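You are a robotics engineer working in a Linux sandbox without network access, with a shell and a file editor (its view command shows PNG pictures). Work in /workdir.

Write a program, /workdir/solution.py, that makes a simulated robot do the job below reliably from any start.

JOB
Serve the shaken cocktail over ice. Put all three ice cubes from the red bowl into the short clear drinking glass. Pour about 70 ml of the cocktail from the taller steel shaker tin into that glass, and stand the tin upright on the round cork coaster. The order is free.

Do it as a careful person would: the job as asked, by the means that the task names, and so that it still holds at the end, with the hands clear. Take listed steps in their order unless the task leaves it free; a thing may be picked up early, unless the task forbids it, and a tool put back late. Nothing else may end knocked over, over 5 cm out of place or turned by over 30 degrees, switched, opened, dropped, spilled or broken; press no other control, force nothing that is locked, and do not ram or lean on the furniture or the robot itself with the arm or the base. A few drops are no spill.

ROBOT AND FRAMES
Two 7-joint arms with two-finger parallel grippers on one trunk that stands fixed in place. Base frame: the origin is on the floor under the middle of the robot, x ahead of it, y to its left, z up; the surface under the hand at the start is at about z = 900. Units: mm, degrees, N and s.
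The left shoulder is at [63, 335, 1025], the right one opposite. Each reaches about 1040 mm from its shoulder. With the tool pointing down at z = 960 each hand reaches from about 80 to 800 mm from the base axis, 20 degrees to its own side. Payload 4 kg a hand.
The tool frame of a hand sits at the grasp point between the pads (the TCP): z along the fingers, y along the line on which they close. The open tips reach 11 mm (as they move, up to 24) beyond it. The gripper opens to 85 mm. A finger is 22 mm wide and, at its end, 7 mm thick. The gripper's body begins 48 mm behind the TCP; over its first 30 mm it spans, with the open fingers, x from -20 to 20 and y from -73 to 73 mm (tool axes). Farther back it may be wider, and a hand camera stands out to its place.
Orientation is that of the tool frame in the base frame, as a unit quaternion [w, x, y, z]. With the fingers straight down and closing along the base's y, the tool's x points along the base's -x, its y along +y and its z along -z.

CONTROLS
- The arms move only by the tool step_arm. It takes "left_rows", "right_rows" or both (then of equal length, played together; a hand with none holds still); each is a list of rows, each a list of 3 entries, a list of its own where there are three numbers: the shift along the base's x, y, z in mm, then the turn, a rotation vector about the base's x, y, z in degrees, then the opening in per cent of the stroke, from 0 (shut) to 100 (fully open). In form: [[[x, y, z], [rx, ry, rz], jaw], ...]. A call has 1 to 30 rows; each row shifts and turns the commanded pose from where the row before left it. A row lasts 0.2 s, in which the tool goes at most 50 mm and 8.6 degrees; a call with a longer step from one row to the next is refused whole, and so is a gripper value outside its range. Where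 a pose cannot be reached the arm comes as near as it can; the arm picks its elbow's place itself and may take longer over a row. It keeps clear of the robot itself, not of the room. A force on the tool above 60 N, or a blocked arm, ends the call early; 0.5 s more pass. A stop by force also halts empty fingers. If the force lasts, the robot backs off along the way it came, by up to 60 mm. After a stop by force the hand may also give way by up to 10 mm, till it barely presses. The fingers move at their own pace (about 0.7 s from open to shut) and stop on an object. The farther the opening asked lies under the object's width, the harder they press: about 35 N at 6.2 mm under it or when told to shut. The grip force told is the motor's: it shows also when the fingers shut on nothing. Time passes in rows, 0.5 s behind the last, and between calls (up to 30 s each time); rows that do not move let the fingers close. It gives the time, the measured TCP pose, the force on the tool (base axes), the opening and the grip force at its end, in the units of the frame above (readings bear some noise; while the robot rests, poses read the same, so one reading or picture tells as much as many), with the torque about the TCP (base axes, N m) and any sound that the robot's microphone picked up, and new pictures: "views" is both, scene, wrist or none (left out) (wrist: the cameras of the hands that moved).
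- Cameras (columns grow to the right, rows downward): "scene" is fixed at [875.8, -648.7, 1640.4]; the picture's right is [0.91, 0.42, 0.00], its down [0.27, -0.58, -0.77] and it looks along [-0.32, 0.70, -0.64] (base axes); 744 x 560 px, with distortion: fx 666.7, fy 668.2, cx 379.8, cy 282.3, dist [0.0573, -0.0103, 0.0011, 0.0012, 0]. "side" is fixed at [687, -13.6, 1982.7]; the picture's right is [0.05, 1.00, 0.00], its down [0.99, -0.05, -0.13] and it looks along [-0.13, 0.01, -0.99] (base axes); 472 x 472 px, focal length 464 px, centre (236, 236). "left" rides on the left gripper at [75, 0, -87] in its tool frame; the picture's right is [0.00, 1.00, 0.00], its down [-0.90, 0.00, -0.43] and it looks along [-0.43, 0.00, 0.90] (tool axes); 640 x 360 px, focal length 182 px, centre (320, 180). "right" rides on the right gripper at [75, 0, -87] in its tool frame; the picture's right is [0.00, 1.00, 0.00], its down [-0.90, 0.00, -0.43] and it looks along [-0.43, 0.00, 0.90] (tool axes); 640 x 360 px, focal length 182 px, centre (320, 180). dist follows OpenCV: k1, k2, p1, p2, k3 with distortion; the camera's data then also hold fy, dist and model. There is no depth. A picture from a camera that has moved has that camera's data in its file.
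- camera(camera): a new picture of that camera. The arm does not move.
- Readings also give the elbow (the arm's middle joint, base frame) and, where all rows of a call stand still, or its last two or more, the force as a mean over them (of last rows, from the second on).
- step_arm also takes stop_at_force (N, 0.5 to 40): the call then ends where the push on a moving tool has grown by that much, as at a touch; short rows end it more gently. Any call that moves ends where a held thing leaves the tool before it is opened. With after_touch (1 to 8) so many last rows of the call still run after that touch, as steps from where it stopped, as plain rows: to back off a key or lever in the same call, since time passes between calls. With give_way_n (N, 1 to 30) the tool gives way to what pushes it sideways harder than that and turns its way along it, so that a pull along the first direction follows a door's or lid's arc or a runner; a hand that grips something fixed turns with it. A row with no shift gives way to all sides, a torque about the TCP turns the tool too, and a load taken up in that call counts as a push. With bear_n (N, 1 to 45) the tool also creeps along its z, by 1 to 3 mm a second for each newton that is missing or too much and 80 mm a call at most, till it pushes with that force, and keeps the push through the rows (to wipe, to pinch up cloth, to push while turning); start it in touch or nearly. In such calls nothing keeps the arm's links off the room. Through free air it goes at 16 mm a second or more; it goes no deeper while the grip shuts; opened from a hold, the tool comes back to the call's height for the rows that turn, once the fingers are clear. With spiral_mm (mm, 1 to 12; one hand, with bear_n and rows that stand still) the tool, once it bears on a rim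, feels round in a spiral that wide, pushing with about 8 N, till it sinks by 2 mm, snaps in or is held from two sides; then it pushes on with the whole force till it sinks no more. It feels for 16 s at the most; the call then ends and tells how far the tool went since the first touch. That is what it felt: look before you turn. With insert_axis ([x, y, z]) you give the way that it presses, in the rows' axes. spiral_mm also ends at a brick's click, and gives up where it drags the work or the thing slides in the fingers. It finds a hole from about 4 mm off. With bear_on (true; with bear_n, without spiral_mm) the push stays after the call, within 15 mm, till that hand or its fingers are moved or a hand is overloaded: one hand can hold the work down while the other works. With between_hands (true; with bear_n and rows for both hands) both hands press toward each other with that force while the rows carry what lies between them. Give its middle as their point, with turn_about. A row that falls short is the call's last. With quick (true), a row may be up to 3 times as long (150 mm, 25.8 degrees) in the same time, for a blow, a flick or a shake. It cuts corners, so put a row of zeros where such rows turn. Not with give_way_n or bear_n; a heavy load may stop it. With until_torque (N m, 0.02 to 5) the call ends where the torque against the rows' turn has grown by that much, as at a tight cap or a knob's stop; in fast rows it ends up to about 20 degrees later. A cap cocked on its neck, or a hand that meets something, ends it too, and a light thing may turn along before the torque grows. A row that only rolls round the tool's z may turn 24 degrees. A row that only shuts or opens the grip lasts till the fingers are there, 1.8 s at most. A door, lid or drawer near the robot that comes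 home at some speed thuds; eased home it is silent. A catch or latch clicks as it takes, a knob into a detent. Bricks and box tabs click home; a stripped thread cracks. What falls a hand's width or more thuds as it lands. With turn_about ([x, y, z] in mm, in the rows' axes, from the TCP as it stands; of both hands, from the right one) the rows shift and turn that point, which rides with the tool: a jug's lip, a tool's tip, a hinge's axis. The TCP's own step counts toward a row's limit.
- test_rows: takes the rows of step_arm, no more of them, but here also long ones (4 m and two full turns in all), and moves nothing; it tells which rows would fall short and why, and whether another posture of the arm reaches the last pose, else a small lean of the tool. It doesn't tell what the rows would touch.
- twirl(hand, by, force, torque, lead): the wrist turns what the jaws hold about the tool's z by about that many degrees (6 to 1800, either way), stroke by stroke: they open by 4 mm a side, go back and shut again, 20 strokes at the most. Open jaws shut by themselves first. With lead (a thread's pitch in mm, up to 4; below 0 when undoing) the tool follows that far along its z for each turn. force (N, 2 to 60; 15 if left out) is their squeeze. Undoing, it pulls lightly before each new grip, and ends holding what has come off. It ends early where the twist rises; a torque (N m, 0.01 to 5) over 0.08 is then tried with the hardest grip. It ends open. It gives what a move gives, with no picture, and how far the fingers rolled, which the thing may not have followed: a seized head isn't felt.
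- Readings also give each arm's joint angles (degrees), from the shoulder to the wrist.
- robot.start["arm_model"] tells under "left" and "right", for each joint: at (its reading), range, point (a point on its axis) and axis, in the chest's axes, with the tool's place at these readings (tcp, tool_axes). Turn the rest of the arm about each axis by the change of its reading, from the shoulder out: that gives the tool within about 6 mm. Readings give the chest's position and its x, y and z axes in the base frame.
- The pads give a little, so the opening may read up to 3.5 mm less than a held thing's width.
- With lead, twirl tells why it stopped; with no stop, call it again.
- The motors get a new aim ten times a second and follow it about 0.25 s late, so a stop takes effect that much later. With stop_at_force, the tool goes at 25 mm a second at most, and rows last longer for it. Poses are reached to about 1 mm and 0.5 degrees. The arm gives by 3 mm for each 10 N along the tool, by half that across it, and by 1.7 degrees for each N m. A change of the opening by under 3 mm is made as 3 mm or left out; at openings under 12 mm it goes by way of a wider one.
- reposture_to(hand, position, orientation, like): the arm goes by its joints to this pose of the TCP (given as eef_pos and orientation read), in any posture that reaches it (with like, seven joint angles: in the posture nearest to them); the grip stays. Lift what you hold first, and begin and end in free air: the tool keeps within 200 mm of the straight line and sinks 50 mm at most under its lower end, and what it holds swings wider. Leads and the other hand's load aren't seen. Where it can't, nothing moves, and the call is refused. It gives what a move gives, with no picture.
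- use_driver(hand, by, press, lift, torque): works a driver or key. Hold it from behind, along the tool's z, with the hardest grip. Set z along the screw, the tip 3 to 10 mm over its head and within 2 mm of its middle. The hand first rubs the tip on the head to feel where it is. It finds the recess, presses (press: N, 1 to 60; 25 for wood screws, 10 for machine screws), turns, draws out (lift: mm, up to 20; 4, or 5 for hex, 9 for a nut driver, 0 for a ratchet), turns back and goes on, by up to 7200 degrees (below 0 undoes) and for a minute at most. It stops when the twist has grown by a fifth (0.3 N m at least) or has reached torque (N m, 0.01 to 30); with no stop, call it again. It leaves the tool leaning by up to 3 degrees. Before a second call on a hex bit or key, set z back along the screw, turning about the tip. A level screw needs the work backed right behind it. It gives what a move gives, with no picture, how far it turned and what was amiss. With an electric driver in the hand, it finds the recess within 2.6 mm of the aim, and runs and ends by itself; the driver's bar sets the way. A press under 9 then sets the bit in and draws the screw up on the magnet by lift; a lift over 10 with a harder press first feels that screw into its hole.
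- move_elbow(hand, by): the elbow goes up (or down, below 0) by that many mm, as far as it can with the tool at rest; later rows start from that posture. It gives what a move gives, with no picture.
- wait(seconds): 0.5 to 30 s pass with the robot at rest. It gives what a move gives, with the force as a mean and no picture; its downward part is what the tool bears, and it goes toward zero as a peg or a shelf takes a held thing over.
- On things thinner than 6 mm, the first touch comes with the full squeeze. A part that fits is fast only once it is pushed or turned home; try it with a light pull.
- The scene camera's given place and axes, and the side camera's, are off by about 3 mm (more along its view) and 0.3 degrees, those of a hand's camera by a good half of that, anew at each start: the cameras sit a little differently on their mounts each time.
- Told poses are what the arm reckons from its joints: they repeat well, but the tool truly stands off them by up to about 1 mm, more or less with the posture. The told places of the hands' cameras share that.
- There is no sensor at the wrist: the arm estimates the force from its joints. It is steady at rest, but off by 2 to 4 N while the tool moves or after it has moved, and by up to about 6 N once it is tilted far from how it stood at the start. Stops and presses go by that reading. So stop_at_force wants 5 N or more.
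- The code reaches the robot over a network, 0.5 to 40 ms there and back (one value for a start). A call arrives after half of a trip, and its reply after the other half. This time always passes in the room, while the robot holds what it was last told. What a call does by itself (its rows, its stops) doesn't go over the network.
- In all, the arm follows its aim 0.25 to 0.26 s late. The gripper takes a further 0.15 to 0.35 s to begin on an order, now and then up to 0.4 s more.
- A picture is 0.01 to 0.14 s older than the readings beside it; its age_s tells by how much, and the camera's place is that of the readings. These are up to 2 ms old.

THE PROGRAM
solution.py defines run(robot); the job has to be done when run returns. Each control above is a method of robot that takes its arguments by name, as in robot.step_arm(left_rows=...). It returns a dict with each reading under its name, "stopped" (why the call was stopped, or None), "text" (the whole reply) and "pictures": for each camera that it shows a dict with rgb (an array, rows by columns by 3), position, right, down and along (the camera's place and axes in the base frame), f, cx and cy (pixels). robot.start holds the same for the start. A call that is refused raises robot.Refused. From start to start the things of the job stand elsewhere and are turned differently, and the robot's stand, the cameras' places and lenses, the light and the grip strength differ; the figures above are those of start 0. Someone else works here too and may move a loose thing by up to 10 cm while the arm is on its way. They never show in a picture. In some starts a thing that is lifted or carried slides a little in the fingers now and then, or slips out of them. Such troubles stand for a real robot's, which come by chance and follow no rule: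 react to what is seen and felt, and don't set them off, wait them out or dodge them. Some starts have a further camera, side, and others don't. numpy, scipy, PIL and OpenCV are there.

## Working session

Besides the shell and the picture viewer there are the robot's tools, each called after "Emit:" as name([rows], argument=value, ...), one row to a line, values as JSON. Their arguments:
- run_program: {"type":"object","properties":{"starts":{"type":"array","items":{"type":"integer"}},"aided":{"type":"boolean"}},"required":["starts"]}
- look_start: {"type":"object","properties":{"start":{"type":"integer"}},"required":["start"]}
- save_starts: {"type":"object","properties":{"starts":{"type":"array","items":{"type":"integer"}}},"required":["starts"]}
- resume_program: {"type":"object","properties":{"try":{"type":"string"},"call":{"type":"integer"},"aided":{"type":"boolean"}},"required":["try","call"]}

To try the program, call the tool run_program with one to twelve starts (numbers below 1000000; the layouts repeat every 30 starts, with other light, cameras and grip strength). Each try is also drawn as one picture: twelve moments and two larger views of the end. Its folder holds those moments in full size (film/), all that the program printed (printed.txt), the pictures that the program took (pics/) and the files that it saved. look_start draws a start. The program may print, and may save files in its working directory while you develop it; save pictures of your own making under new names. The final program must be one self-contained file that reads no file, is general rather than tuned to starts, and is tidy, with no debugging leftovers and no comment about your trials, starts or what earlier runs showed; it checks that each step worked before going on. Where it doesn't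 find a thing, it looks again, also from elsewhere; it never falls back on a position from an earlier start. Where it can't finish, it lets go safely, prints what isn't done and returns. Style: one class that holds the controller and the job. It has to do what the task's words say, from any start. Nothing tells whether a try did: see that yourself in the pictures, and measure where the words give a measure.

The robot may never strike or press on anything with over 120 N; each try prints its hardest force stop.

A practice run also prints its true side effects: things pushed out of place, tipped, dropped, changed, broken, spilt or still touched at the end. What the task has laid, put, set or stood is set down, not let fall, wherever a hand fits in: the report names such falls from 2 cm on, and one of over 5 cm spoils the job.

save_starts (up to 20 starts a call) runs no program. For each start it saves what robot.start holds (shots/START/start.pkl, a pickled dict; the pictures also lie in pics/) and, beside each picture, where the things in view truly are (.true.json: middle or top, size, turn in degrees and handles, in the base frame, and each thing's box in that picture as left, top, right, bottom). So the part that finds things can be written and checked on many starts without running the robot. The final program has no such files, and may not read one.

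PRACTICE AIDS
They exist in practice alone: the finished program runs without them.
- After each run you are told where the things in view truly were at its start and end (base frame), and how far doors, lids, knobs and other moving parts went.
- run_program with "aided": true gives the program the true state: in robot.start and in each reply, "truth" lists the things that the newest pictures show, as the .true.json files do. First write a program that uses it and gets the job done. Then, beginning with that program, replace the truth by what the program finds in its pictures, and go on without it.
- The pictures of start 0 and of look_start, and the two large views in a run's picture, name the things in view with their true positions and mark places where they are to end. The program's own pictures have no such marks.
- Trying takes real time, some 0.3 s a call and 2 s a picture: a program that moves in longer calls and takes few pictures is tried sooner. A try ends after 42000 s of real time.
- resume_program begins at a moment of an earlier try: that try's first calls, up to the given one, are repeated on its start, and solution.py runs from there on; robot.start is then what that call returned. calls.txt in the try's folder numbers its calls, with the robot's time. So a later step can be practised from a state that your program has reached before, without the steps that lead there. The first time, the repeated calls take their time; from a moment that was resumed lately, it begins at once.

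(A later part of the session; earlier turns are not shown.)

```bash
cd /workdir; sed -n 1,420p dev/main.py
```

```text
"""Serves the shaken cocktail over ice.

The left hand handles the tin. The right hand watches the pour with its camera and carries the ice.
Lengths are in mm and angles in degrees. A hand's pose is a 4 x 4 matrix whose x runs along the
fingers, y along their closing line and z toward the hand's camera.
"""
import itertools
from collections import namedtuple

import cv2
import numpy as np
from scipy.spatial.distance import cdist
from scipy.spatial.transform import Rotation

TABLE = 900.0
UP = np.array([0.0, 0.0, 1.0])
COUNTER = ((640, 0), (420, 640))  # middle and reach of the part that is searched

# The things of the job
PORTION, CUBES = 70.0, 3
TIN_HEIGHT, TIN_RADIUS, GRIP_HEIGHT, GRIP_PITCH = 178.0, 47.0, 100.0, 20.0
GLASS_RIM, BOWL_RIM, BOWL_FLOOR, COASTER_TOP = TABLE + 115, TABLE + 97, TABLE + 4, TABLE + 6
CUBE_WIDTH, CUBE_HEIGHT = 31.0, 24.0
UPRIGHT, LYING = (21, 13.5, 12.25), (26.5, 13.5, 10.0)  # a cube's top: its height, half its length and half its width
FAINT = 0.08  # under this score, what looks like a cube in the bowl may be a reflection
CARRY = GLASS_RIM + 35
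WIDE, RAKE = 52, 14  # the fingers' opening to take a cube from the counter, and to push it there
PASSAGES = {  # how far back and up the open hand is on its way to the tin; low down, the tin leaves the fingers more play
    "low": ((55, 130), (55, 60), (50, -22), (14, -22), (0, 0)),
    "level": ((55, 130), (45, 55), (25, 8), (12, 2), (0, 0)),
}
SHAPES = {"tin": (30, 47, 184), "glass": (29, 38, 115), "bowl": (55, 93, 97)}  # foot radius, top radius, height
RINGS = {  # round edges: radius, height, weight
    "tin": ((46.7, 178, 1.0),),
    "glass": ((33.7, 114.5, 0.5), (38.6, 114.5, 0.5), (27.5, 5, 0.4)),
    "bowl": ((83.5, 96.5, 0.8), (92.5, 96.5, 0.8)),
    "coaster": ((50, 5, 1.0),),
    "juicer": ((70.5, 45, 0.6), (75.5, 45, 0.6)),
}
JUICER = ((66, 38, 36), (56, 20, 30), (44, 38, 24), (26, 50, 14), (8, 72, 4))  # rings of balls that cover it: radius, height, count

# The robot; balls are x, y, z and radius
TOOL_AXES = np.array([[0, 0, 1], [0, -1, 0], [1, 0, 0]], float)
UPPER_ARM, FOREARM, HAND_LENGTH = 420.0, 313.0, 310.0
ARM_REACH, DOWNWARD_REACH = 715.0, 660.0  # from the shoulder to the wrist, and on the counter to upright fingers
CAMERA = np.array([-87.0, 0.0, 75.0])
MAST = (-48, 0, 30, 2500)
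OPEN_FINGER = np.array([(-3, 42, 0, 14), (-42, 60, 0, 15), (-63, 59, 0, 15), (-84, 57, 0, 15)], float)
SHUT_FINGER = np.array([(11, 0, 0, 13), (-27, 19, 0, 15), (-48, 33, 0, 15), (-68, 46, 0, 15)], float)
HAND_BALLS = np.array([(-85, 0, 0, 38), (-100, 0, -35, 24), (-95, 0, 72, 26), (-148, 0, 45, 32), (-120, 0, 0, 39), (-155, 0, 0, 42),
                       (-190, 0, 0, 44), (-230, 0, 0, 44), (-270, 0, 0, 44), (-310, 0, 0, 50)], float)
TIN_BALLS = np.array([(0, 0, 20, 36), (0, 0, 65, 40), (0, 0, 110, 45), (0, 0, 155, 52)], float)
POSTURES = {"left": [60, 0, -10, 106, -110, -87, 70], "right": [15, -15, 0, 105, -10, 50, 15]}
LOOKOUTS = {  # place, heading, pitch; the first is where the hand rests
    "left": (((400, 200, 1260), 10, 40), ((430, 120, 1230), 25, 20), ((540, 170, 1300), -10, 35), ((500, 230, 1350), -25, 40)),
    "right": (((450, -200, 1220), 25, 45), ((450, -200, 1220), 25, 45), ((640, -230, 1230), 50, 45), ((540, -330, 1260), 25, 55)),
}
STOWED = ((420, 400, 1360), 20, 40)  # the left hand, out of the right arm's way

Choice = namedtuple("Choice", "score room route label")
SHORT = "it fell short"


# Geometry

def frame(at, heading=0.0, pitch=0.0, roll=0.0, point=(0, 0, 0)):
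    """The pose that puts its own `point` on `at`; x runs along the heading, pitched down, rolled about the heading."""
    pose = np.eye(4)
    pose[:3, :3] = Rotation.from_euler("ZXY", [heading, roll, pitch], degrees=True).as_matrix()
    pose[:3, 3] = np.asarray(at, float) - pose[:3, :3] @ point
    return pose


TIN_GRIP = frame((-7, 0, GRIP_HEIGHT), pitch=GRIP_PITCH)  # the left hand's pose in the tin's frame


def carried(pose, points):
    return np.asarray(points) @ pose[:3, :3].T + pose[:3, 3]


def moved(pose, shift):
    pose = pose.copy()
    pose[:3, 3] += shift
    return pose


def raised(pose, height):
    return moved(pose, max(height - pose[2, 3], 0) * UP)


def ahead(heading):
    return np.array([np.cos(np.radians(heading)), np.sin(np.radians(heading)), 0.0])


def unit(vectors):
    return vectors / np.linalg.norm(vectors, axis=-1, keepdims=True)


def apart(points, place):
    """Distance on the counter's plane."""
    return np.linalg.norm(np.asarray(points)[..., :2] - place[:2], axis=-1)


def gap(start, end):
    """Shift and rotation vector from one pose to another."""
    return end[:3, 3] - start[:3, 3], Rotation.from_matrix(end[:3, :3] @ start[:3, :3].T).as_rotvec(degrees=True)


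def between(route, stride=40.0, turn=12.0):
    """Evenly spaced poses along a route of poses, without the first."""
    poses = []
    for start, end in zip(route, route[1:]):
        shift, twist = gap(start, end)
        count = int(np.ceil(max(np.linalg.norm(shift) / stride, np.linalg.norm(twist) / turn, 1e-3)))
        part = np.arange(1, count + 1)[:, None] / count
        leg = np.tile(np.eye(4), (count, 1, 1))
        leg[:, :3, :3] = Rotation.from_rotvec(part * twist, degrees=True).as_matrix() @ start[:3, :3]
        leg[:, :3, 3] = start[:3, 3] + part * shift
        poses.append(leg)
    return np.concatenate(poses)


def grid(middle, reach, step, z=TABLE):
    xs, ys = (m + step * np.arange(-int(r / step), int(r / step) + 1) for m, r in zip(middle, np.broadcast_to(reach, 2)))
    return np.stack(np.broadcast_arrays(xs[:, None], ys[None], float(z)), -1)


def passage(grasp, heading, way):
    return [moved(grasp, up * UP - back * ahead(heading)) for back, up in PASSAGES[way]]


def outline(name):
    """Points round the foot and the top of a thing, in its own frame."""
    foot, top, height = SHAPES[name]
    return np.array([radius * ahead(angle) + z * UP for radius, z in ((foot, 0), (top, height)) for angle in range(0, 360, 15)])


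def claw(opening):
    """Points in the hand's frame: where the finger ends sweep as they shut, and the outside of links and camera."""
    reach, side = np.interp(opening, [32, 46, 66, 85], [12.3, 10.8, 6.8, 0]), opening / 2
    ends = list(itertools.product((23, 11), np.linspace(CUBE_WIDTH / 2, side + 7, 4), (-11, 0, 11)))
    corners = np.array([(reach + 6, side + 7, 11), (reach - 26, side + 12, 11), (reach - 40, side + 32, 14), (1.15 * reach - 87, 68, 14), (-100, 60, 20)])
    links = [(x, y, way * z) for x, y, z in np.linspace(corners[:-1], corners[1:], 5).reshape(-1, 3) for way in (1, -1)]
    camera = [(x, y, z) for x, z in ((-74, 88), (-84, 58), (-100, 98)) for y in (0, 22)]
    return [np.vstack([points, np.multiply(points, (1, -1, 1))]) for points in (ends, links + camera)]


def askew(cube, heading):
    """The angle between a heading and the nearest of a cube's edges."""
    return abs((heading - cube[2] + 45) % 90 - 45)


def crowding(rooms):
    """The cost of having only so many mm of room."""
    return 30 * np.exp(-np.maximum(rooms, -200) / 15).sum()


def bowl_radius(z):
    """The bowl's inner radius at a height."""
    return 46 + 38 * np.sqrt(1 - np.clip((BOWL_RIM - z) / (BOWL_RIM - BOWL_FLOOR), 0, 1) ** 2)


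def glass_radius(depth):
    """The glass's inner radius at a depth under its rim."""
    return 28 + 0.068 * (106 - depth)


def glass_volume(depth):
    """Millilitres in the glass when the drink stands this far under the rim."""
    return np.interp(depth, (50, 80, 106), (160, 56.5, 0))


# Pictures

def prepare(picture):
    """A view: the picture with its tones, its edges and a mask of what is not hidden.

    An edge is a complex number, its strength from 0 to 1 and twice the angle of its normal.
    """
    view = dict(picture)
    light = cv2.GaussianBlur(np.log(view["rgb"].astype(np.float32) + 12), (0, 0), 0.6)
    red, green, blue = light.transpose(2, 0, 1)
    view["tones"] = tones = np.dstack([light.mean(2), 2 * (red - blue), 3 * green - 1.5 * (red + blue)])
    slope = (cv2.Scharr(tones, cv2.CV_32F, 1, 0) + 1j * cv2.Scharr(tones, cv2.CV_32F, 0, 1)) / 32
    power = (np.abs(slope) ** 2).sum(2)
    edges = (slope ** 2).sum(2) / (power + max(0.02 ** 2, 2.5 ** 2 * np.median(power)))
    view["edges"] = np.dstack([edges.real, edges.imag]).astype(np.float32)
    view["clear"] = np.ones(power.shape, np.float32)
    return view


def project(view, points):
    """Pixel places of points, and whether they lie in the picture."""
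    rays = (points - view["position"]) @ np.array([view["right"], view["down"], view["along"]]).T
    depth = np.maximum(rays[..., 2], 1.0)
    x, y = rays[..., 0] / depth, rays[..., 1] / depth
    inside = (rays[..., 2] > 20) & (x * x + y * y < 6)
    if "dist" in view:
        k1, k2, p1, p2, k3 = view["dist"]
        r2 = np.minimum(x * x + y * y, 1.5)
        bulge = 1 + r2 * (k1 + r2 * (k2 + r2 * k3))
        x, y = x * bulge + 2 * p1 * x * y + p2 * (r2 + 2 * x * x), y * bulge + p1 * (r2 + 2 * y * y) + 2 * p2 * x * y
    u, v = view["f"] * x + view["cx"] - 0.5, view.get("fy", view["f"]) * y + view["cy"] - 0.5
    rows, columns = view["clear"].shape
    return u.astype(np.float32), v.astype(np.float32), inside & (u > 1) & (u < columns - 2) & (v > 1) & (v < rows - 2)


def sample(view, image, points):
    """An image's values at a grid of points, and how clearly the view shows these points."""
    u, v, inside = project(view, points)
    return cv2.remap(image, u, v, cv2.INTER_LINEAR), inside * cv2.remap(view["clear"], u, v, cv2.INTER_LINEAR)


def hide(view, *bodies):
    """The view with the parts that these bodies, each given by points, cover left out of all searches."""
    clear = view["clear"].copy()
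    for points in bodies:
        u, v, _ = project(view, points)
        hull = cv2.convexHull(np.clip(np.c_[u, v], -3000, 3000).round().astype(np.int32))
        cv2.fillConvexPoly(clear, hull, 0)
        cv2.polylines(clear, [hull], True, 0, 4)
    return dict(view, clear=clear)


def edges_on(view, plane):
    """The view's edges laid on a level plane, and how clearly it shows the plane."""
    u, v, _ = project(view, plane)
    edges, seen = sample(view, view["edges"], plane)
    edges = edges @ np.array([1, 1j], np.complex64)
    half = np.sqrt(edges)
    normal = sum(way * (half.real * du + half.imag * dv) for way, du, dv in zip((1, 1j), np.gradient(u), np.gradient(v)))
    return seen * np.abs(edges) * normal ** 2 / (np.abs(normal) ** 2 + 1e-12), seen


def spots(reach, step):
    steps = np.arange(-int(reach / step) - 1, int(reach / step) + 2)
    return step * (steps[:, None] + 1j * steps + 1e-6)


def match(image, kernel):
    parts = (np.real, np.imag) if np.iscomplexobj(kernel) else (np.real,)
    return sum(cv2.filter2D(part(image).astype(np.float32), -1, part(kernel).astype(np.float32), borderType=cv2.BORDER_CONSTANT) for part in parts)


def disc_mean(image, seen, inner, outer, step):
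    """The mean of what is seen of an image between two radii round each place."""
    radius = np.abs(spots(outer, step))
    disc = (radius >= inner) & (radius <= outer)
    return match(image * seen, disc) / np.maximum(match(seen, disc), 0.08 * disc.sum())


def ring_score(view, plane, radius, blur):
    step = plane[1, 0, 0] - plane[0, 0, 0]
    around = spots(radius + 2.5 * blur, step)
    band = np.exp(-0.5 * ((np.abs(around) - radius) / blur) ** 2)
    edges, seen = edges_on(view, plane)
    return match(edges, band * unit(around[..., None])[..., 0] ** 2) / np.maximum(match(seen, band), 0.7 * band.sum())


def wood(view):
    """The pixels that have about the counter's colour, in shade or glare."""
    hsv = cv2.cvtColor(cv2.GaussianBlur(view["rgb"].astype(np.float32) / 255, (0, 0), 1.0), cv2.COLOR_RGB2HSV)
    colours, seen = sample(view, hsv, grid((700, 0), (250, 350), 10))
    colours = colours[(seen > 0) & (colours[..., 1] > 0.2) & (colours[..., 2] > 0.25)]
    if len(colours) < 20:
        return np.zeros_like(view["clear"])
    usual_hue, usual_tint, usual_value = np.median(colours, 0)
    hue, tint, value = hsv.transpose(2, 0, 1)
    glare = np.clip((value - 0.85) / 0.1, 0, 1)
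    return ((hue > usual_hue - 10) & (hue < usual_hue + 22 + 12 * glare) & (tint > (0.5 - 0.3 * glare) * usual_tint)
            & (value > 0.3 * usual_value)).astype(np.float32)


def cork_score(view, plane):
    """Cork is speckled evenly, and is no darker than the counter round it."""
    step, edges = plane[1, 0, 0] - plane[0, 0, 0], view["edges"]
    speckle = cv2.GaussianBlur(np.linalg.norm(edges, axis=2), (0, 0), 2) - np.linalg.norm(cv2.GaussianBlur(edges, (0, 0), 2), axis=2)
    speckle, seen = sample(view, np.sqrt(np.maximum(wood(view) * speckle, 0)), plane)
    light = sample(view, view["tones"][..., 0], plane)[0]
    mean, square, lit = (disc_mean(image, seen, 0, 43, step) for image in (speckle, speckle ** 2, light))
    beside, lit_beside = (disc_mean(image, seen, 58, 72, step) for image in (speckle, light))
    return mean - np.sqrt(np.maximum(square - mean ** 2, 0)) - 0.7 * beside + np.minimum(lit - lit_beside, 0.05)


def evidence(view, name, plane):
    """How much each place of a plane looks like the foot of this thing."""
    blur = 0.8 + 0.5 * (plane[1, 0, 0] - plane[0, 0, 0])
    score = np.maximum(sum(weight * ring_score(view, plane + height * UP, radius, blur) for radius, height, weight in RINGS[name]), 0)
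    if name == "coaster":
        return 2 * np.sqrt(score * np.maximum(cork_score(view, plane + 6 * UP), 0))
    return score


def peak(scores, plane):
    return scores.max(), plane[np.unravel_index(scores.argmax(), scores.shape)][:2]


def find(views, name):
    """The place on which views from all round agree, or None where no place stands out."""
    plane, total = grid(*COUNTER, 2.0), 0
    for view in views:
        scores = evidence(view, name, plane)
        slack = 11 if view["f"] > 300 else 5  # the fixed cameras' places are known less well
        total = total + 0.7 * cv2.dilate(scores, cv2.getStructuringElement(cv2.MORPH_ELLIPSE, (slack, slack))) + 0.3 * scores
    best, place = peak(total, plane)
    return place if best > 1.25 * total[apart(plane, place) > 40].max() else None


def sight(views, name, near, foot=TABLE):
    """Where close views show a thing that was last at `near`, or None."""
    plane = grid(near, 225 if name == "bowl" else 195, 1.0, foot)
    scores = np.mean([evidence(view, name, plane) for view in views], 0)
    distance = apart(plane, near)
    best, place = peak((scores + 0.1 * (distance < 14)) * (distance < 125), plane)
    return place if best > 0.38 else None


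def same_cork(before, view, place):
    """Whether what a view shows of the coaster has the speckles of an earlier view from the same spot."""
    plane, grains = grid(place, 46, 1.5, COASTER_TOP), []
    for light in (before["tones"][..., 0], view["tones"][..., 0]):
        grain, seen = sample(view, np.tanh((light - cv2.GaussianBlur(light, (0, 0), 1.5)) / 0.02), plane)
        grains.append(grain[(seen > 0.9) & (apart(plane, place) < 46)])
    return len(grains[0]) < 200 or np.corrcoef(grains)[0, 1] > 0.35


def bareness(view, plane):
    """How much of the air above each place, at a tall bottle's height, lets the counter show through."""
    counter = wood(view)
    shown, seen = np.array([sample(view, counter, plane + height * UP) for height in range(90, 211, 20)]).transpose(1, 0, 2, 3)
    return np.where(seen.mean(0) > 0.7, (shown * seen).sum(0) / np.maximum(seen.sum(0), 1), np.nan)


def clutter(views, plane):
    """How busy, or unlike the counter, each place looks from nearly all sides that show it."""
    busy = []
    for view in views:
        image = cv2.GaussianBlur(np.maximum(np.linalg.norm(view["edges"], axis=2) ** 2, 1 - wood(view)), (0, 0), 1.5)
        values, seen = sample(view, image, plane + 35 * UP)
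        busy.append(np.where(seen > 0, cv2.GaussianBlur(values, (0, 0), 2), np.inf))
    least, second = np.sort(busy, axis=0)[:2]
    return np.nan_to_num((least + second) / 2, posinf=0)


def cover_juicer(views, place):
    """Points on the citrus juicer: on its dish, its cone and, along the line where the views are busiest, its handle and spout."""
    middle = np.array([*place, TABLE])
    lines = np.array([[middle + radius * ahead(angle) + height * UP for radius in (-104, -92, 92, 104) for height in (25, 36)] for angle in range(0, 180, 4)])
    busy = [np.multiply(*sample(view, cv2.GaussianBlur(np.linalg.norm(view["edges"], axis=2) ** 2, (0, 0), 1.5), lines)).mean(1) for view in views]
    dish = [middle + radius * ahead(360 * step / count) + height * UP for radius, height, count in JUICER for step in range(count)]
    return np.vstack([dish, lines[np.mean(busy, 0).argmax()]])


def tin_slip(view, tin):
    """How the held tin's rim differs from where the pose `tin` has it, as a pose in the tin's frame, or None."""
    angles, best = np.linspace(0, 2 * np.pi, 49), np.zeros(4)
    x, y, z = 46.7 * np.cos(angles), 46.7 * np.sin(angles), TIN_HEIGHT - GRIP_HEIGHT
    for blur, spans in ((6, ((12, 2), (2, 2), (20, 1), (14, 2))), (2, ((2, 0.5), (1.5, 0.5), (2, 0.25), (2, 0.5)))):
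        tries = best + np.array(list(itertools.product(*(np.arange(-span, span + 1e-6, step) for span, step in spans))))
        forward, aside, up, pitch = tries.T[..., None]
        cos, sin = np.cos(np.radians(pitch)), np.sin(np.radians(pitch))
        rims = carried(tin, np.stack([forward + x * cos + z * sin, aside + y, GRIP_HEIGHT + up - x * sin + z * cos], -1))
        u, v, inside = project(view, rims)
        edges = cv2.remap(cv2.GaussianBlur(view["edges"], (0, 0), blur), u, v, cv2.INTER_LINEAR) @ np.array([1, 1j])
        along = np.diff(u) + 1j * np.diff(v)
        scores = -(inside[:, 1:] * edges[:, 1:] * np.conj(along / (np.abs(along) + 1e-6)) ** 2).real.mean(1)
        best = tries[scores.argmax()]
    if scores.max() < 0.25:
        return None
    return frame((best[0], 0, GRIP_HEIGHT + best[2]), pitch=best[3], point=(0, 0, GRIP_HEIGHT))


def glass_rim(view, near):
    plane = grid(near, 52, 0.5, GLASS_RIM - 0.5)
    scores = sum(ring_score(view, plane, radius, 1.2) for radius, _, _ in RINGS["glass"][:2])
    return peak(scores * (apart(plane, near) < 9), plane)[1]


def drink_level(view, place, most):
    """Millilitres in the glass, up to `most`, from where its far wall turns yellow; 0 where it doesn't."""
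    depths, band = np.arange(50, 110, 0.5), 8
    angles = np.arctan2(*(place - view["position"][:2])[::-1]) + np.radians(np.linspace(-55, 55, 45))
    radii = glass_radius(depths)[:, None]
    wall = np.stack(np.broadcast_arrays(place[0] + radii * np.cos(angles), place[1] + radii * np.sin(angles), GLASS_RIM - 1.5 - depths[:, None]), -1)
    tones = sample(view, view["tones"], wall)[0]
    yellow = tones[..., 2] / np.maximum(tones[..., 1], 0.5)
    lines = np.arange(band, len(depths) - band + 1)
    steps = np.array([np.median(yellow[line:line + band].mean(0) - yellow[line - band:line].mean(0)) for line in lines])
    volumes = glass_volume(depths[lines] - 0.25)
    steps[volumes > most] = 0
    return volumes[steps.argmax()] if steps.max() > 0.06 else 0.0


def find_cubes(views, middle, reach, count, floor, top=UPRIGHT):
    """The likeliest cubes (x, y, yaw, score) round a place; a cube's top is a blank patch with four straight edges."""
    height, *sizes = top
    plane = grid(middle, reach + 26, 1.0, floor + height)
    edges = [edges_on(view, plane)[0] for view in views]
    lines, busy = np.mean(edges, 0), np.mean(np.abs(edges), 0)
    yaws, scores = np.arange(0, 180, 7.5), []
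    for yaw in yaws:
        sides = []
        for side in range(4):
            way = np.exp(1j * np.radians(yaw + 90 * side))
            around, out, along = spots(22, 1.0) / way, sizes[side % 2], sizes[1 - side % 2]
            band = np.exp(-0.5 * (around.real - out) ** 2) * np.clip(along - 1.5 - np.abs(around.imag), 0, 1)
            sides.append(match(lines, band / band.sum() * way ** 2))
        patch = np.maximum(np.abs(around.real), np.abs(around.imag)) < sizes[1] - 4.25
        scores.append(0.75 * np.mean(sides, 0) + 0.25 * np.min(sides, 0) - 0.5 * match(busy, patch / patch.sum()))
    scores, yaws, cubes = np.where(apart(plane, middle) < reach, np.max(scores, 0), -1), yaws[np.argmax(scores, 0)], []
    for _ in range(count):
        score, place = peak(scores, plane)
        cubes.append(np.array([*place, yaws.flat[scores.argmax()], score]))
        scores[apart(plane, place) < 22] = -1
    return cubes


def change(before, view):
    """How much each pixel differs between two views from one place, in units of their grain."""
    difference = np.linalg.norm(cv2.GaussianBlur(view["tones"] - before["tones"], (0, 0), 0.8), axis=2)
```

```bash
cd /workdir; sed -n 420,820p dev/main.py
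```

```text
    difference = np.linalg.norm(cv2.GaussianBlur(view["tones"] - before["tones"], (0, 0), 0.8), axis=2)
    texture = np.linalg.norm(before["tones"] - cv2.GaussianBlur(before["tones"], (0, 0), 2), axis=2)
    return np.minimum(difference / (np.median(difference) + 0.4 * cv2.GaussianBlur(texture, (0, 0), 2)), 8)


def novelty(befores, views, plane, bodies):
    """How strongly several cameras agree that something of a cube's size has come to lie at each place, beside the bodies."""
    step, changes = plane[1, 0, 0] - plane[0, 0, 0], []
    for before, view in zip(befores, views):
        changed, seen = sample(hide(view, *bodies), change(before, view), plane)
        blob = disc_mean(changed, seen, 0, 16, step) - disc_mean(changed, seen, 34, 50, step)
        changes.append(np.sqrt(np.maximum(blob, 0)))
    return np.sum(changes, 0) - 0.7 * np.max(changes, 0)


def glass_change(befores, views, place):
    """How much the inside of the glass has changed, by the two cameras that show it best."""
    inside = np.concatenate([grid(place, 20, 2.0, TABLE + height) for height in range(30, 80, 10)])
    changes = [np.multiply(*sample(view, change(before, view), inside)).mean() for before, view in zip(befores, views)]
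    return np.mean(sorted(changes)[-2:])


class Bartender:
    def __init__(self, robot):
        self.robot = robot
        self.readings = dict(robot.start)
        self.opening = {"left": 85.0, "right": 85.0}
        self.shoulder = {hand: np.add(robot.start["chest position"], robot.start["arm_model"][hand]["point"][1]) for hand in self.opening}
        self.places = {}
        self.unseen = False  # whether the last close look missed its thing
        self.counter = grid(*COUNTER, 5.0)
        self.bare = np.full(self.counter.shape[:2], np.nan)
        self.tall = np.zeros((0, 2))
        self.low = np.zeros((0, 4))
        self.tin_foot = TABLE
        self.spare_place = None
        self.doubted = None  # where the coaster lay when it last seemed to have moved under the tin
        self.grip = None  # the left hand's pose in the frame of the tin that it holds
        self.poured, self.served, self.on_coaster = 0.0, 0, False

    # The job

    def work(self):
        try:
            self.survey()
            self.repeat(self.take_tin, "take the tin")
            self.repeat(self.pour, "pour")
            if self.coaster_is_in_the_way():
                self.park_tin()
                self.rest("left")
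                self.serve_ice()
                self.repeat(self.put_on_coaster, "stand the tin on the coaster")
            else:
                self.repeat(self.put_on_coaster, "stand the tin on the coaster")
                self.serve_ice()
        except (RuntimeError, self.robot.Refused) as trouble:
            print(f"Stopped: {trouble}")
            self.let_go()
        if abs(self.poured - PORTION) > 10:
            print(f"Not done: the glass holds about {self.poured:.0f} ml instead of {PORTION:.0f}")
        if self.served < CUBES:
            print(f"Not done: only {self.served} of {CUBES} ice cubes were put into the glass")
        if not self.on_coaster:
            print("Not done: the tin isn't on the coaster")

    @staticmethod
    def repeat(step, purpose):
        if not any(step() for _ in range(7)):
            raise RuntimeError(f"couldn't {purpose}")

    def let_go(self):
        """Stands a held tin back on the counter and takes both hands clear."""
        steps = [lambda: self.rest("right"), lambda: self.rest("left")]
        if self.grip is not None:
            steps.insert(1, self.park_tin)
        if self.holds_cube():
            steps.insert(0, self.return_cube)
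        for step in steps:
            try:
                step()
            except (RuntimeError, self.robot.Refused) as trouble:
                print(f"While letting go: {trouble}")

    # Looking

    def look(self, *cameras):
        present = [camera for camera in cameras if camera in self.robot.start["pictures"]]
        return [prepare(self.robot.camera(camera=camera)["pictures"][camera]) for camera in present]

    def survey(self):
        views = [prepare(picture) for picture in self.robot.start["pictures"].values()]
        for hand in ("right", "left"):
            self.repeat(lambda: self.unfold(hand), f"bring the {hand} arm into its posture")
        views += self.look("left", "right")
        for name in ("tin", "glass", "bowl", "coaster"):
            place = find(views, name)
            if place is None:
                self.search(name)
            else:
                self.places[name] = place
        self.map_tall_things(views)

    def search(self, name):
        """Looks for a thing anew, from one lookout after another."""
        views, stowed = [], apart(self.pose("left")[:, 3], STOWED[0]) < 20
        for hand in ("right",) if stowed else ("right", "left"):
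            self.rest(hand)
        hands = ("right",) if stowed or self.grip is not None else ("left", "right")
        for turn in (1, 2, 3):
            for hand in hands:
                self.move(hand, frame(*LOOKOUTS[hand][turn]))
            views += self.look(*hands, *(("scene", "side") if turn == 1 else ()))
            place = find(views, name)
            if place is not None:
                self.places[name] = place
                return
        raise RuntimeError(f"the {name} wasn't found")

    def confirm(self, name, views, within=7):
        """Updates a thing's place from close views; tells whether it is still where it was."""
        was = self.places[name]
        place = sight(views, name, was, self.tin_foot if name == "tin" else TABLE)
        self.unseen = place is None
        if place is not None:
            self.places[name] = place
        return place is not None and apart(place, was) < within

    def has_left(self, name, views):
        """Whether views that show only part of a thing have it clearly somewhere else."""
        place = sight(views, name, self.places[name])
        if place is None or apart(place, self.places[name]) < 15:
            return False
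        self.places[name], self.unseen = place, False
        return True

    def start_over(self, name, *routes):
        """Backs the hands off a thing that has moved, and searches for it if it is out of sight."""
        for hand, *route in routes:
            self.travel(hand, *route)
        if self.unseen:
            self.search(name)
        return False

    def bodies(self):
        """The outlines of the tin, the glass and the bowl."""
        return [carried(self.tin_pose(), outline("tin")), *(outline(name) + [*self.places[name], TABLE] for name in ("glass", "bowl"))]

    def map_tall_things(self, views):
        """Tall things stand where no view so far has seen the counter through the air."""
        for view in views:
            self.bare = np.fmax(self.bare, bareness(hide(view, self.bodies()[0]), self.counter))
        tall = (self.bare < 0.6) & (self.counter[..., 0] > 400)
        for name, (_, radius, _) in SHAPES.items():
            self.bare[apart(self.counter, self.places[name]) < radius + 25] = 1
        tall = cv2.morphologyEx((tall & (self.bare < 0.6)).astype(np.uint8), cv2.MORPH_OPEN, np.ones((3, 3), np.uint8))
        border = tall > cv2.erode(tall, np.ones((3, 3), np.uint8))
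        border &= np.min([apart(self.counter, place) for place in self.places.values()], 0) < 450
        self.tall = self.counter[border][::3, :2]

    # Moving

    def note(self, reply):
        self.readings.update(reply)
        return reply

    def pose(self, hand):
        w, x, y, z = self.readings[f"{hand}_orientation"]
        pose = np.eye(4)
        pose[:3, :3] = Rotation.from_quat([x, y, z, w]).as_matrix() @ TOOL_AXES
        pose[:3, 3] = self.readings[f"{hand}_eef_pos"]
        return pose

    def rows(self, hand, poses):
        jaw = min(100.0, self.opening[hand] / 0.85)
        return [[part.tolist() for part in gap(*pair)] + [jaw] for pair in zip([self.pose(hand), *poses], poses)]

    def move(self, hand, *route, speed=150.0, turn=35.0, **options):
        """Follows the route; returns why it didn't get to its end, or None."""
        rows = self.rows(hand, between([self.pose(hand), *route], speed / 5, turn / 5))
        for first in range(0, len(rows), 30):
            reply = self.note(self.robot.step_arm(**{f"{hand}_rows": rows[first:first + 30]}, **options))
            if reply["stopped"]:
                return reply["stopped"]
        shift, twist = gap(self.pose(hand), route[-1])
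        return SHORT if np.linalg.norm(shift) > 8 or np.linalg.norm(twist) > 4 else None

    def travel(self, hand, *route, **options):
        """Follows a route through free air to its end."""
        why = self.move(hand, *route, **options)
        if why == SHORT:  # an arm that set out while it pressed on something ends off by as much as it gave
            why = self.move(hand, route[-1], **options)
        if why:
            raise RuntimeError(f"the {hand} hand didn't get through: {why}")

    def set_fingers(self, hand, opening):
        """Gives the width that the fingers reach."""
        self.opening[hand] = opening
        self.note(self.robot.step_arm(**{f"{hand}_rows": self.rows(hand, [self.pose(hand)] * 3)}))
        return self.readings[f"{hand}_grip_width"]

    def wait(self, seconds):
        self.note(self.robot.wait(seconds=seconds))

    def reposture(self, hand, pose):
        x, y, z, w = Rotation.from_matrix(pose[:3, :3] @ TOOL_AXES).as_quat()
        self.note(self.robot.reposture_to(hand=hand, position=pose[:3, 3].tolist(), orientation=[w, x, y, z], like=POSTURES[hand]))

    def unfold(self, hand):
        """Takes an arm into its working posture; where it finds no way there, shifts it a little for the next try."""
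        try:
            self.reposture(hand, frame(*LOOKOUTS[hand][1]))
            return True
        except self.robot.Refused:
            self.move(hand, moved(self.pose(hand), (0, 22 if hand == "left" else -22, 12)))
            return False

    def lifted(self, hand, height):
        """The hand's pose raised to a height, and drawn toward the shoulder as far as the arm's length asks."""
        pose = raised(self.pose(hand), height)
        wrist = carried(pose, (-HAND_LENGTH, 0, 0)) - self.shoulder[hand]
        beyond = np.hypot(*wrist[:2]) - np.sqrt(max(ARM_REACH ** 2 - wrist[2] ** 2, 0))
        return moved(pose, -max(beyond, 0) * unit(wrist * (1, 1, 0)))

    def withdraw(self, hand, pose):
        """Takes a hand to a pose in free air; without the tin, by another posture where the present one falls short."""
        if hand == "left" and self.grip is not None:
            self.travel(hand, pose)
        elif self.move(hand, pose):
            self.reposture(hand, pose)

    def rest(self, hand):
        place, heading, pitch = LOOKOUTS[hand][0]
        self.move(hand, self.lifted(hand, 1230 if hand == "left" else 1130))
        self.withdraw(hand, frame(place, heading, GRIP_PITCH if hand == "left" and self.grip is not None else pitch))

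    def regain_posture(self):
        """Brings the left arm to rest with its elbow up."""
        self.rest("right")
        self.rest("left")
        self.note(self.robot.move_elbow(hand="left", by=150))
        if self.grip is None:
            self.reposture("left", self.pose("left"))

    # Choosing routes

    def limb(self, hand, poses):
        """Balls that cover the arm and its load at these poses, and how far its joints are from their limits, in mm."""
        fingers, shoulder = poses[:, :3, 0], self.shoulder[hand]
        wrist = poses[:, :3, 3] - HAND_LENGTH * fingers
        span = np.linalg.norm(wrist - shoulder, axis=1, keepdims=True)
        out = (wrist - shoulder) / span
        across = unit(np.cross(UP, out))
        along = (UPPER_ARM ** 2 - FOREARM ** 2 + span ** 2) / (2 * span)
        elbow = shoulder + along * out + np.sqrt(np.maximum(UPPER_ARM ** 2 - along ** 2, 0)) * np.cross(out, across)
        forearm = unit(wrist - elbow)
        bend = np.degrees(np.arccos(np.clip((forearm * fingers).sum(1), -1, 1)))
        cocked = (np.cross(forearm, across) * fingers).sum(1) * (1 if hand == "left" else -1)
        unflipped = np.degrees(np.arcsin(np.clip(np.hypot((across * fingers).sum(1), np.maximum(cocked, 0)), 0, 1)))
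        ease = np.min([span[:, 0] - 250, 722 - span[:, 0], 4 * (114 - bend), 4 * (unflipped - 8)])
        spread = 1.0 if hand == "left" else (CUBE_WIDTH if self.holds_cube() else self.opening[hand]) / 85
        finger = SHUT_FINGER + spread * (OPEN_FINGER - SHUT_FINGER)
        balls = np.vstack([HAND_BALLS, finger, finger * (1, -1, 1, 1)])
        if hand == "left" and self.grip is not None:
            balls = np.vstack([balls, np.c_[carried(np.linalg.inv(self.grip), TIN_BALLS[:, :3]), TIN_BALLS[:, 3]]])
        centres = np.einsum("nij,kj->nki", poses[:, :3, :3], balls[:, :3]) + poses[:, None, :3, 3]
        centres = np.concatenate([centres, wrist[:, None] + np.linspace(0.2, 1, 5)[:, None] * (elbow - wrist)[:, None]], 1)
        radii = np.broadcast_to(np.r_[balls[:, 3], [52] * 5], centres.shape[:2])
        return np.dstack([centres, radii]).reshape(-1, 4), ease

    def swept(self, hand, *route):
        """Balls that cover the arm from where it is, along a route."""
        return self.limb(hand, between([self.pose(hand), self.pose(hand), *route], 80, 25))[0]

    def leeway(self, hand, route, posts, others):
        """The room in mm that a route leaves to the joints' limits, to each post, to tall things and to other balls."""
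        balls, ease = self.limb(hand, between(route))
        count = len(posts) + 1
        posts = np.array([MAST, *posts, *((x, y, 10, TABLE + 340) for x, y in self.tall)])
        beside = np.linalg.norm(balls[:, None, :2] - posts[:, :2], axis=2) - posts[:, 2]
        above = balls[:, None, 2] - posts[:, 3]
        clear = np.hypot(np.maximum(beside, 0), np.maximum(above, 0)) + np.minimum(np.maximum(beside, above), 0)
        clear = (clear - balls[:, 3:]).min(0)
        rooms = [ease + 20, *clear[:count], clear[count:].min(initial=500)]
        if len(others):
            rooms.append((cdist(balls[:, :3], others[:, :3]) - others[:, 3] - balls[:, 3:]).min())
        return np.array(rooms)

    def rank(self, hand, options, avoid, others=(), start=None):
        """Sorts (route, merit, label) options by their merit and the room that they leave, the best first."""
        posts = [(*self.places[name], SHAPES[name][1], TABLE + SHAPES[name][2]) for name in avoid]
        start = self.pose(hand) if start is None else start
        ranked = []
        for route, merit, label in options:
            rooms = self.leeway(hand, [start, *route], posts, others)
            ranked.append(Choice(merit - crowding(rooms), rooms.min(), route, label))
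        return sorted(ranked, key=lambda choice: -choice.score)

    def can_follow(self, hand, choice):
        """Whether the arm's joints allow a route from its present posture."""
        verdict = self.robot.test_rows(**{f"{hand}_rows": self.rows(hand, choice.route)})["text"]
        return "fall short" not in verdict or "other arm" in verdict

    def followable(self, hand, ranked, count=1):
        """The best of the ranked choices that have room and that the arm can follow; failing these, the best as they are."""
        roomy = (choice for choice in ranked[:12] if choice.room > min(ranked[0].room - 1, 10))
        return list(itertools.islice((choice for choice in roomy if self.can_follow(hand, choice)), count)) or ranked[:count]

    def choose(self, hand, options, avoid, others=()):
        return self.followable(hand, self.rank(hand, options, avoid, others))[0]

    def left_choices(self, options, avoid, others=(), count=1):
        """The best options for the left hand; where its arm's posture bars the very best, they set out from a better one."""
        options = list(options)
        ranked = self.rank("left", options, avoid, others)
        if not self.can_follow("left", ranked[0]):
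            self.regain_posture()
            ranked = self.rank("left", options, avoid, others)
        return self.followable("left", ranked, count)

    # Taking the tin

    def grasp_route(self, heading, way):
        return passage(frame([*self.places["tin"], self.tin_foot], heading) @ TIN_GRIP, heading, way)

    def take_tin(self):
        options = ((self.grasp_route(heading, way), 8 * (way == "low") - 0.05 * abs(heading - 35), (heading, way))
                   for heading, way in itertools.product(range(-60, 95, 5), PASSAGES))
        plan = self.left_choices(options, ["glass", "bowl"], self.swept("right"))[0]
        for pose in plan.route[:2]:
            self.travel("left", pose)
            if not self.confirm("tin", self.look("left")):
                return self.start_over("tin", ("left", plan.route[0]))
        route = self.grasp_route(*plan.label)
        self.travel("left", *route[1:3])
        stopped = self.move("left", *route[3:], speed=60)
        slip = None
        if not stopped and 74 < self.set_fingers("left", 0) < 84:
            slip = tin_slip(self.look("left")[0], self.pose("left") @ np.linalg.inv(TIN_GRIP))
        if slip is None:
            self.set_fingers("left", 85)
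            self.travel("left", *route[3::-1], speed=80)
            return False
        self.grip, self.on_coaster = np.linalg.inv(slip) @ TIN_GRIP, False
        if self.spare_place is None:
            self.spare_place = self.places["tin"]
        self.travel("left", moved(route[-1], (CARRY - self.tin_foot) * UP), speed=100)
        self.check_grip()
        return True

    def tin_pose(self):
        return frame([*self.places["tin"], self.tin_foot]) if self.grip is None else self.pose("left") @ np.linalg.inv(self.grip)

    def check_grip(self):
        """Follows the tin where it has slid in the fingers."""
        if self.readings["left_grip_width"] < 50:
            self.grip = None
            raise RuntimeError("the tin slipped out of the fingers")
        slip = tin_slip(self.look("left")[0], self.tin_pose())
        if slip is not None:
            self.grip = np.linalg.inv(slip) @ self.grip

    # Pouring

    def pour_pose(self, heading, tilt):
        lift = np.interp(tilt, [0, 45, 66, 78], [CARRY + TIN_HEIGHT - GLASS_RIM, 55, 19, 13])
        short = np.interp(tilt, [0, 45, 66], [30, 25, 18])
        lip = np.array([*self.places["glass"], GLASS_RIM + lift]) + short * ahead(heading + 90)
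        return frame(lip, heading, roll=tilt, point=(0, -TIN_RADIUS, TIN_HEIGHT)) @ self.grip

    def gauge_options(self):
        """Poses from which the right hand's camera sees the glass's rim and, as level as may be, its far wall."""
        glass = self.places["glass"]
        for heading, pitch, back, height in itertools.product(range(0, 125, 10), (25, 35, 45, 55), (95, 125), (1022, 1055)):
            watch = frame(np.array([*glass, height]) - back * ahead(heading), heading, pitch)
            eye = carried(watch, CAMERA)
            level, rim = np.array([*glass, TABLE + 34]) - eye, np.array([*glass, GLASS_RIM]) + 38 * ahead(heading) - eye
            if np.degrees(np.arctan2(-rim[2], np.hypot(*rim[:2]))) > pitch - 14:
                yield [raised(watch, 1150), watch], 6000 * np.hypot(*level[:2]) / (level @ level), (heading, pitch, back, height)

    def plan_pour(self):
        pours = (([self.pour_pose(heading, tilt) for tilt in (0, 45, 66, 86)], -0.05 * abs(heading), heading) for heading in range(-60, 95, 5))
        plans = [(pour, self.choose("right", self.gauge_options(), ["bowl", "glass"], self.swept("left", *pour.route)))
                 for pour in self.left_choices(pours, ["bowl"], count=5)]
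        return max(plans, key=lambda plan: plan[0].score + plan[1].score)

    def pour(self):
        for stage in (1, 2):
            pour, watch = self.plan_pour()
            heading, away = pour.label, ("right", watch.route[0])
            self.travel("right", *watch.route[:stage])
            views = self.look("right")
            self.map_tall_things(views)
            if not self.confirm("glass", views):
                return self.start_over("glass", away)
        upright, leaning = self.pour_pose(heading, 0), self.pour_pose(heading, 45)
        self.travel("left", upright, speed=120, turn=25)
        try:
            self.travel("left", leaning, speed=80, turn=20)
            self.check_grip()
            done = self.confirm("glass", self.look("right")) and self.fill(heading)
        finally:
```

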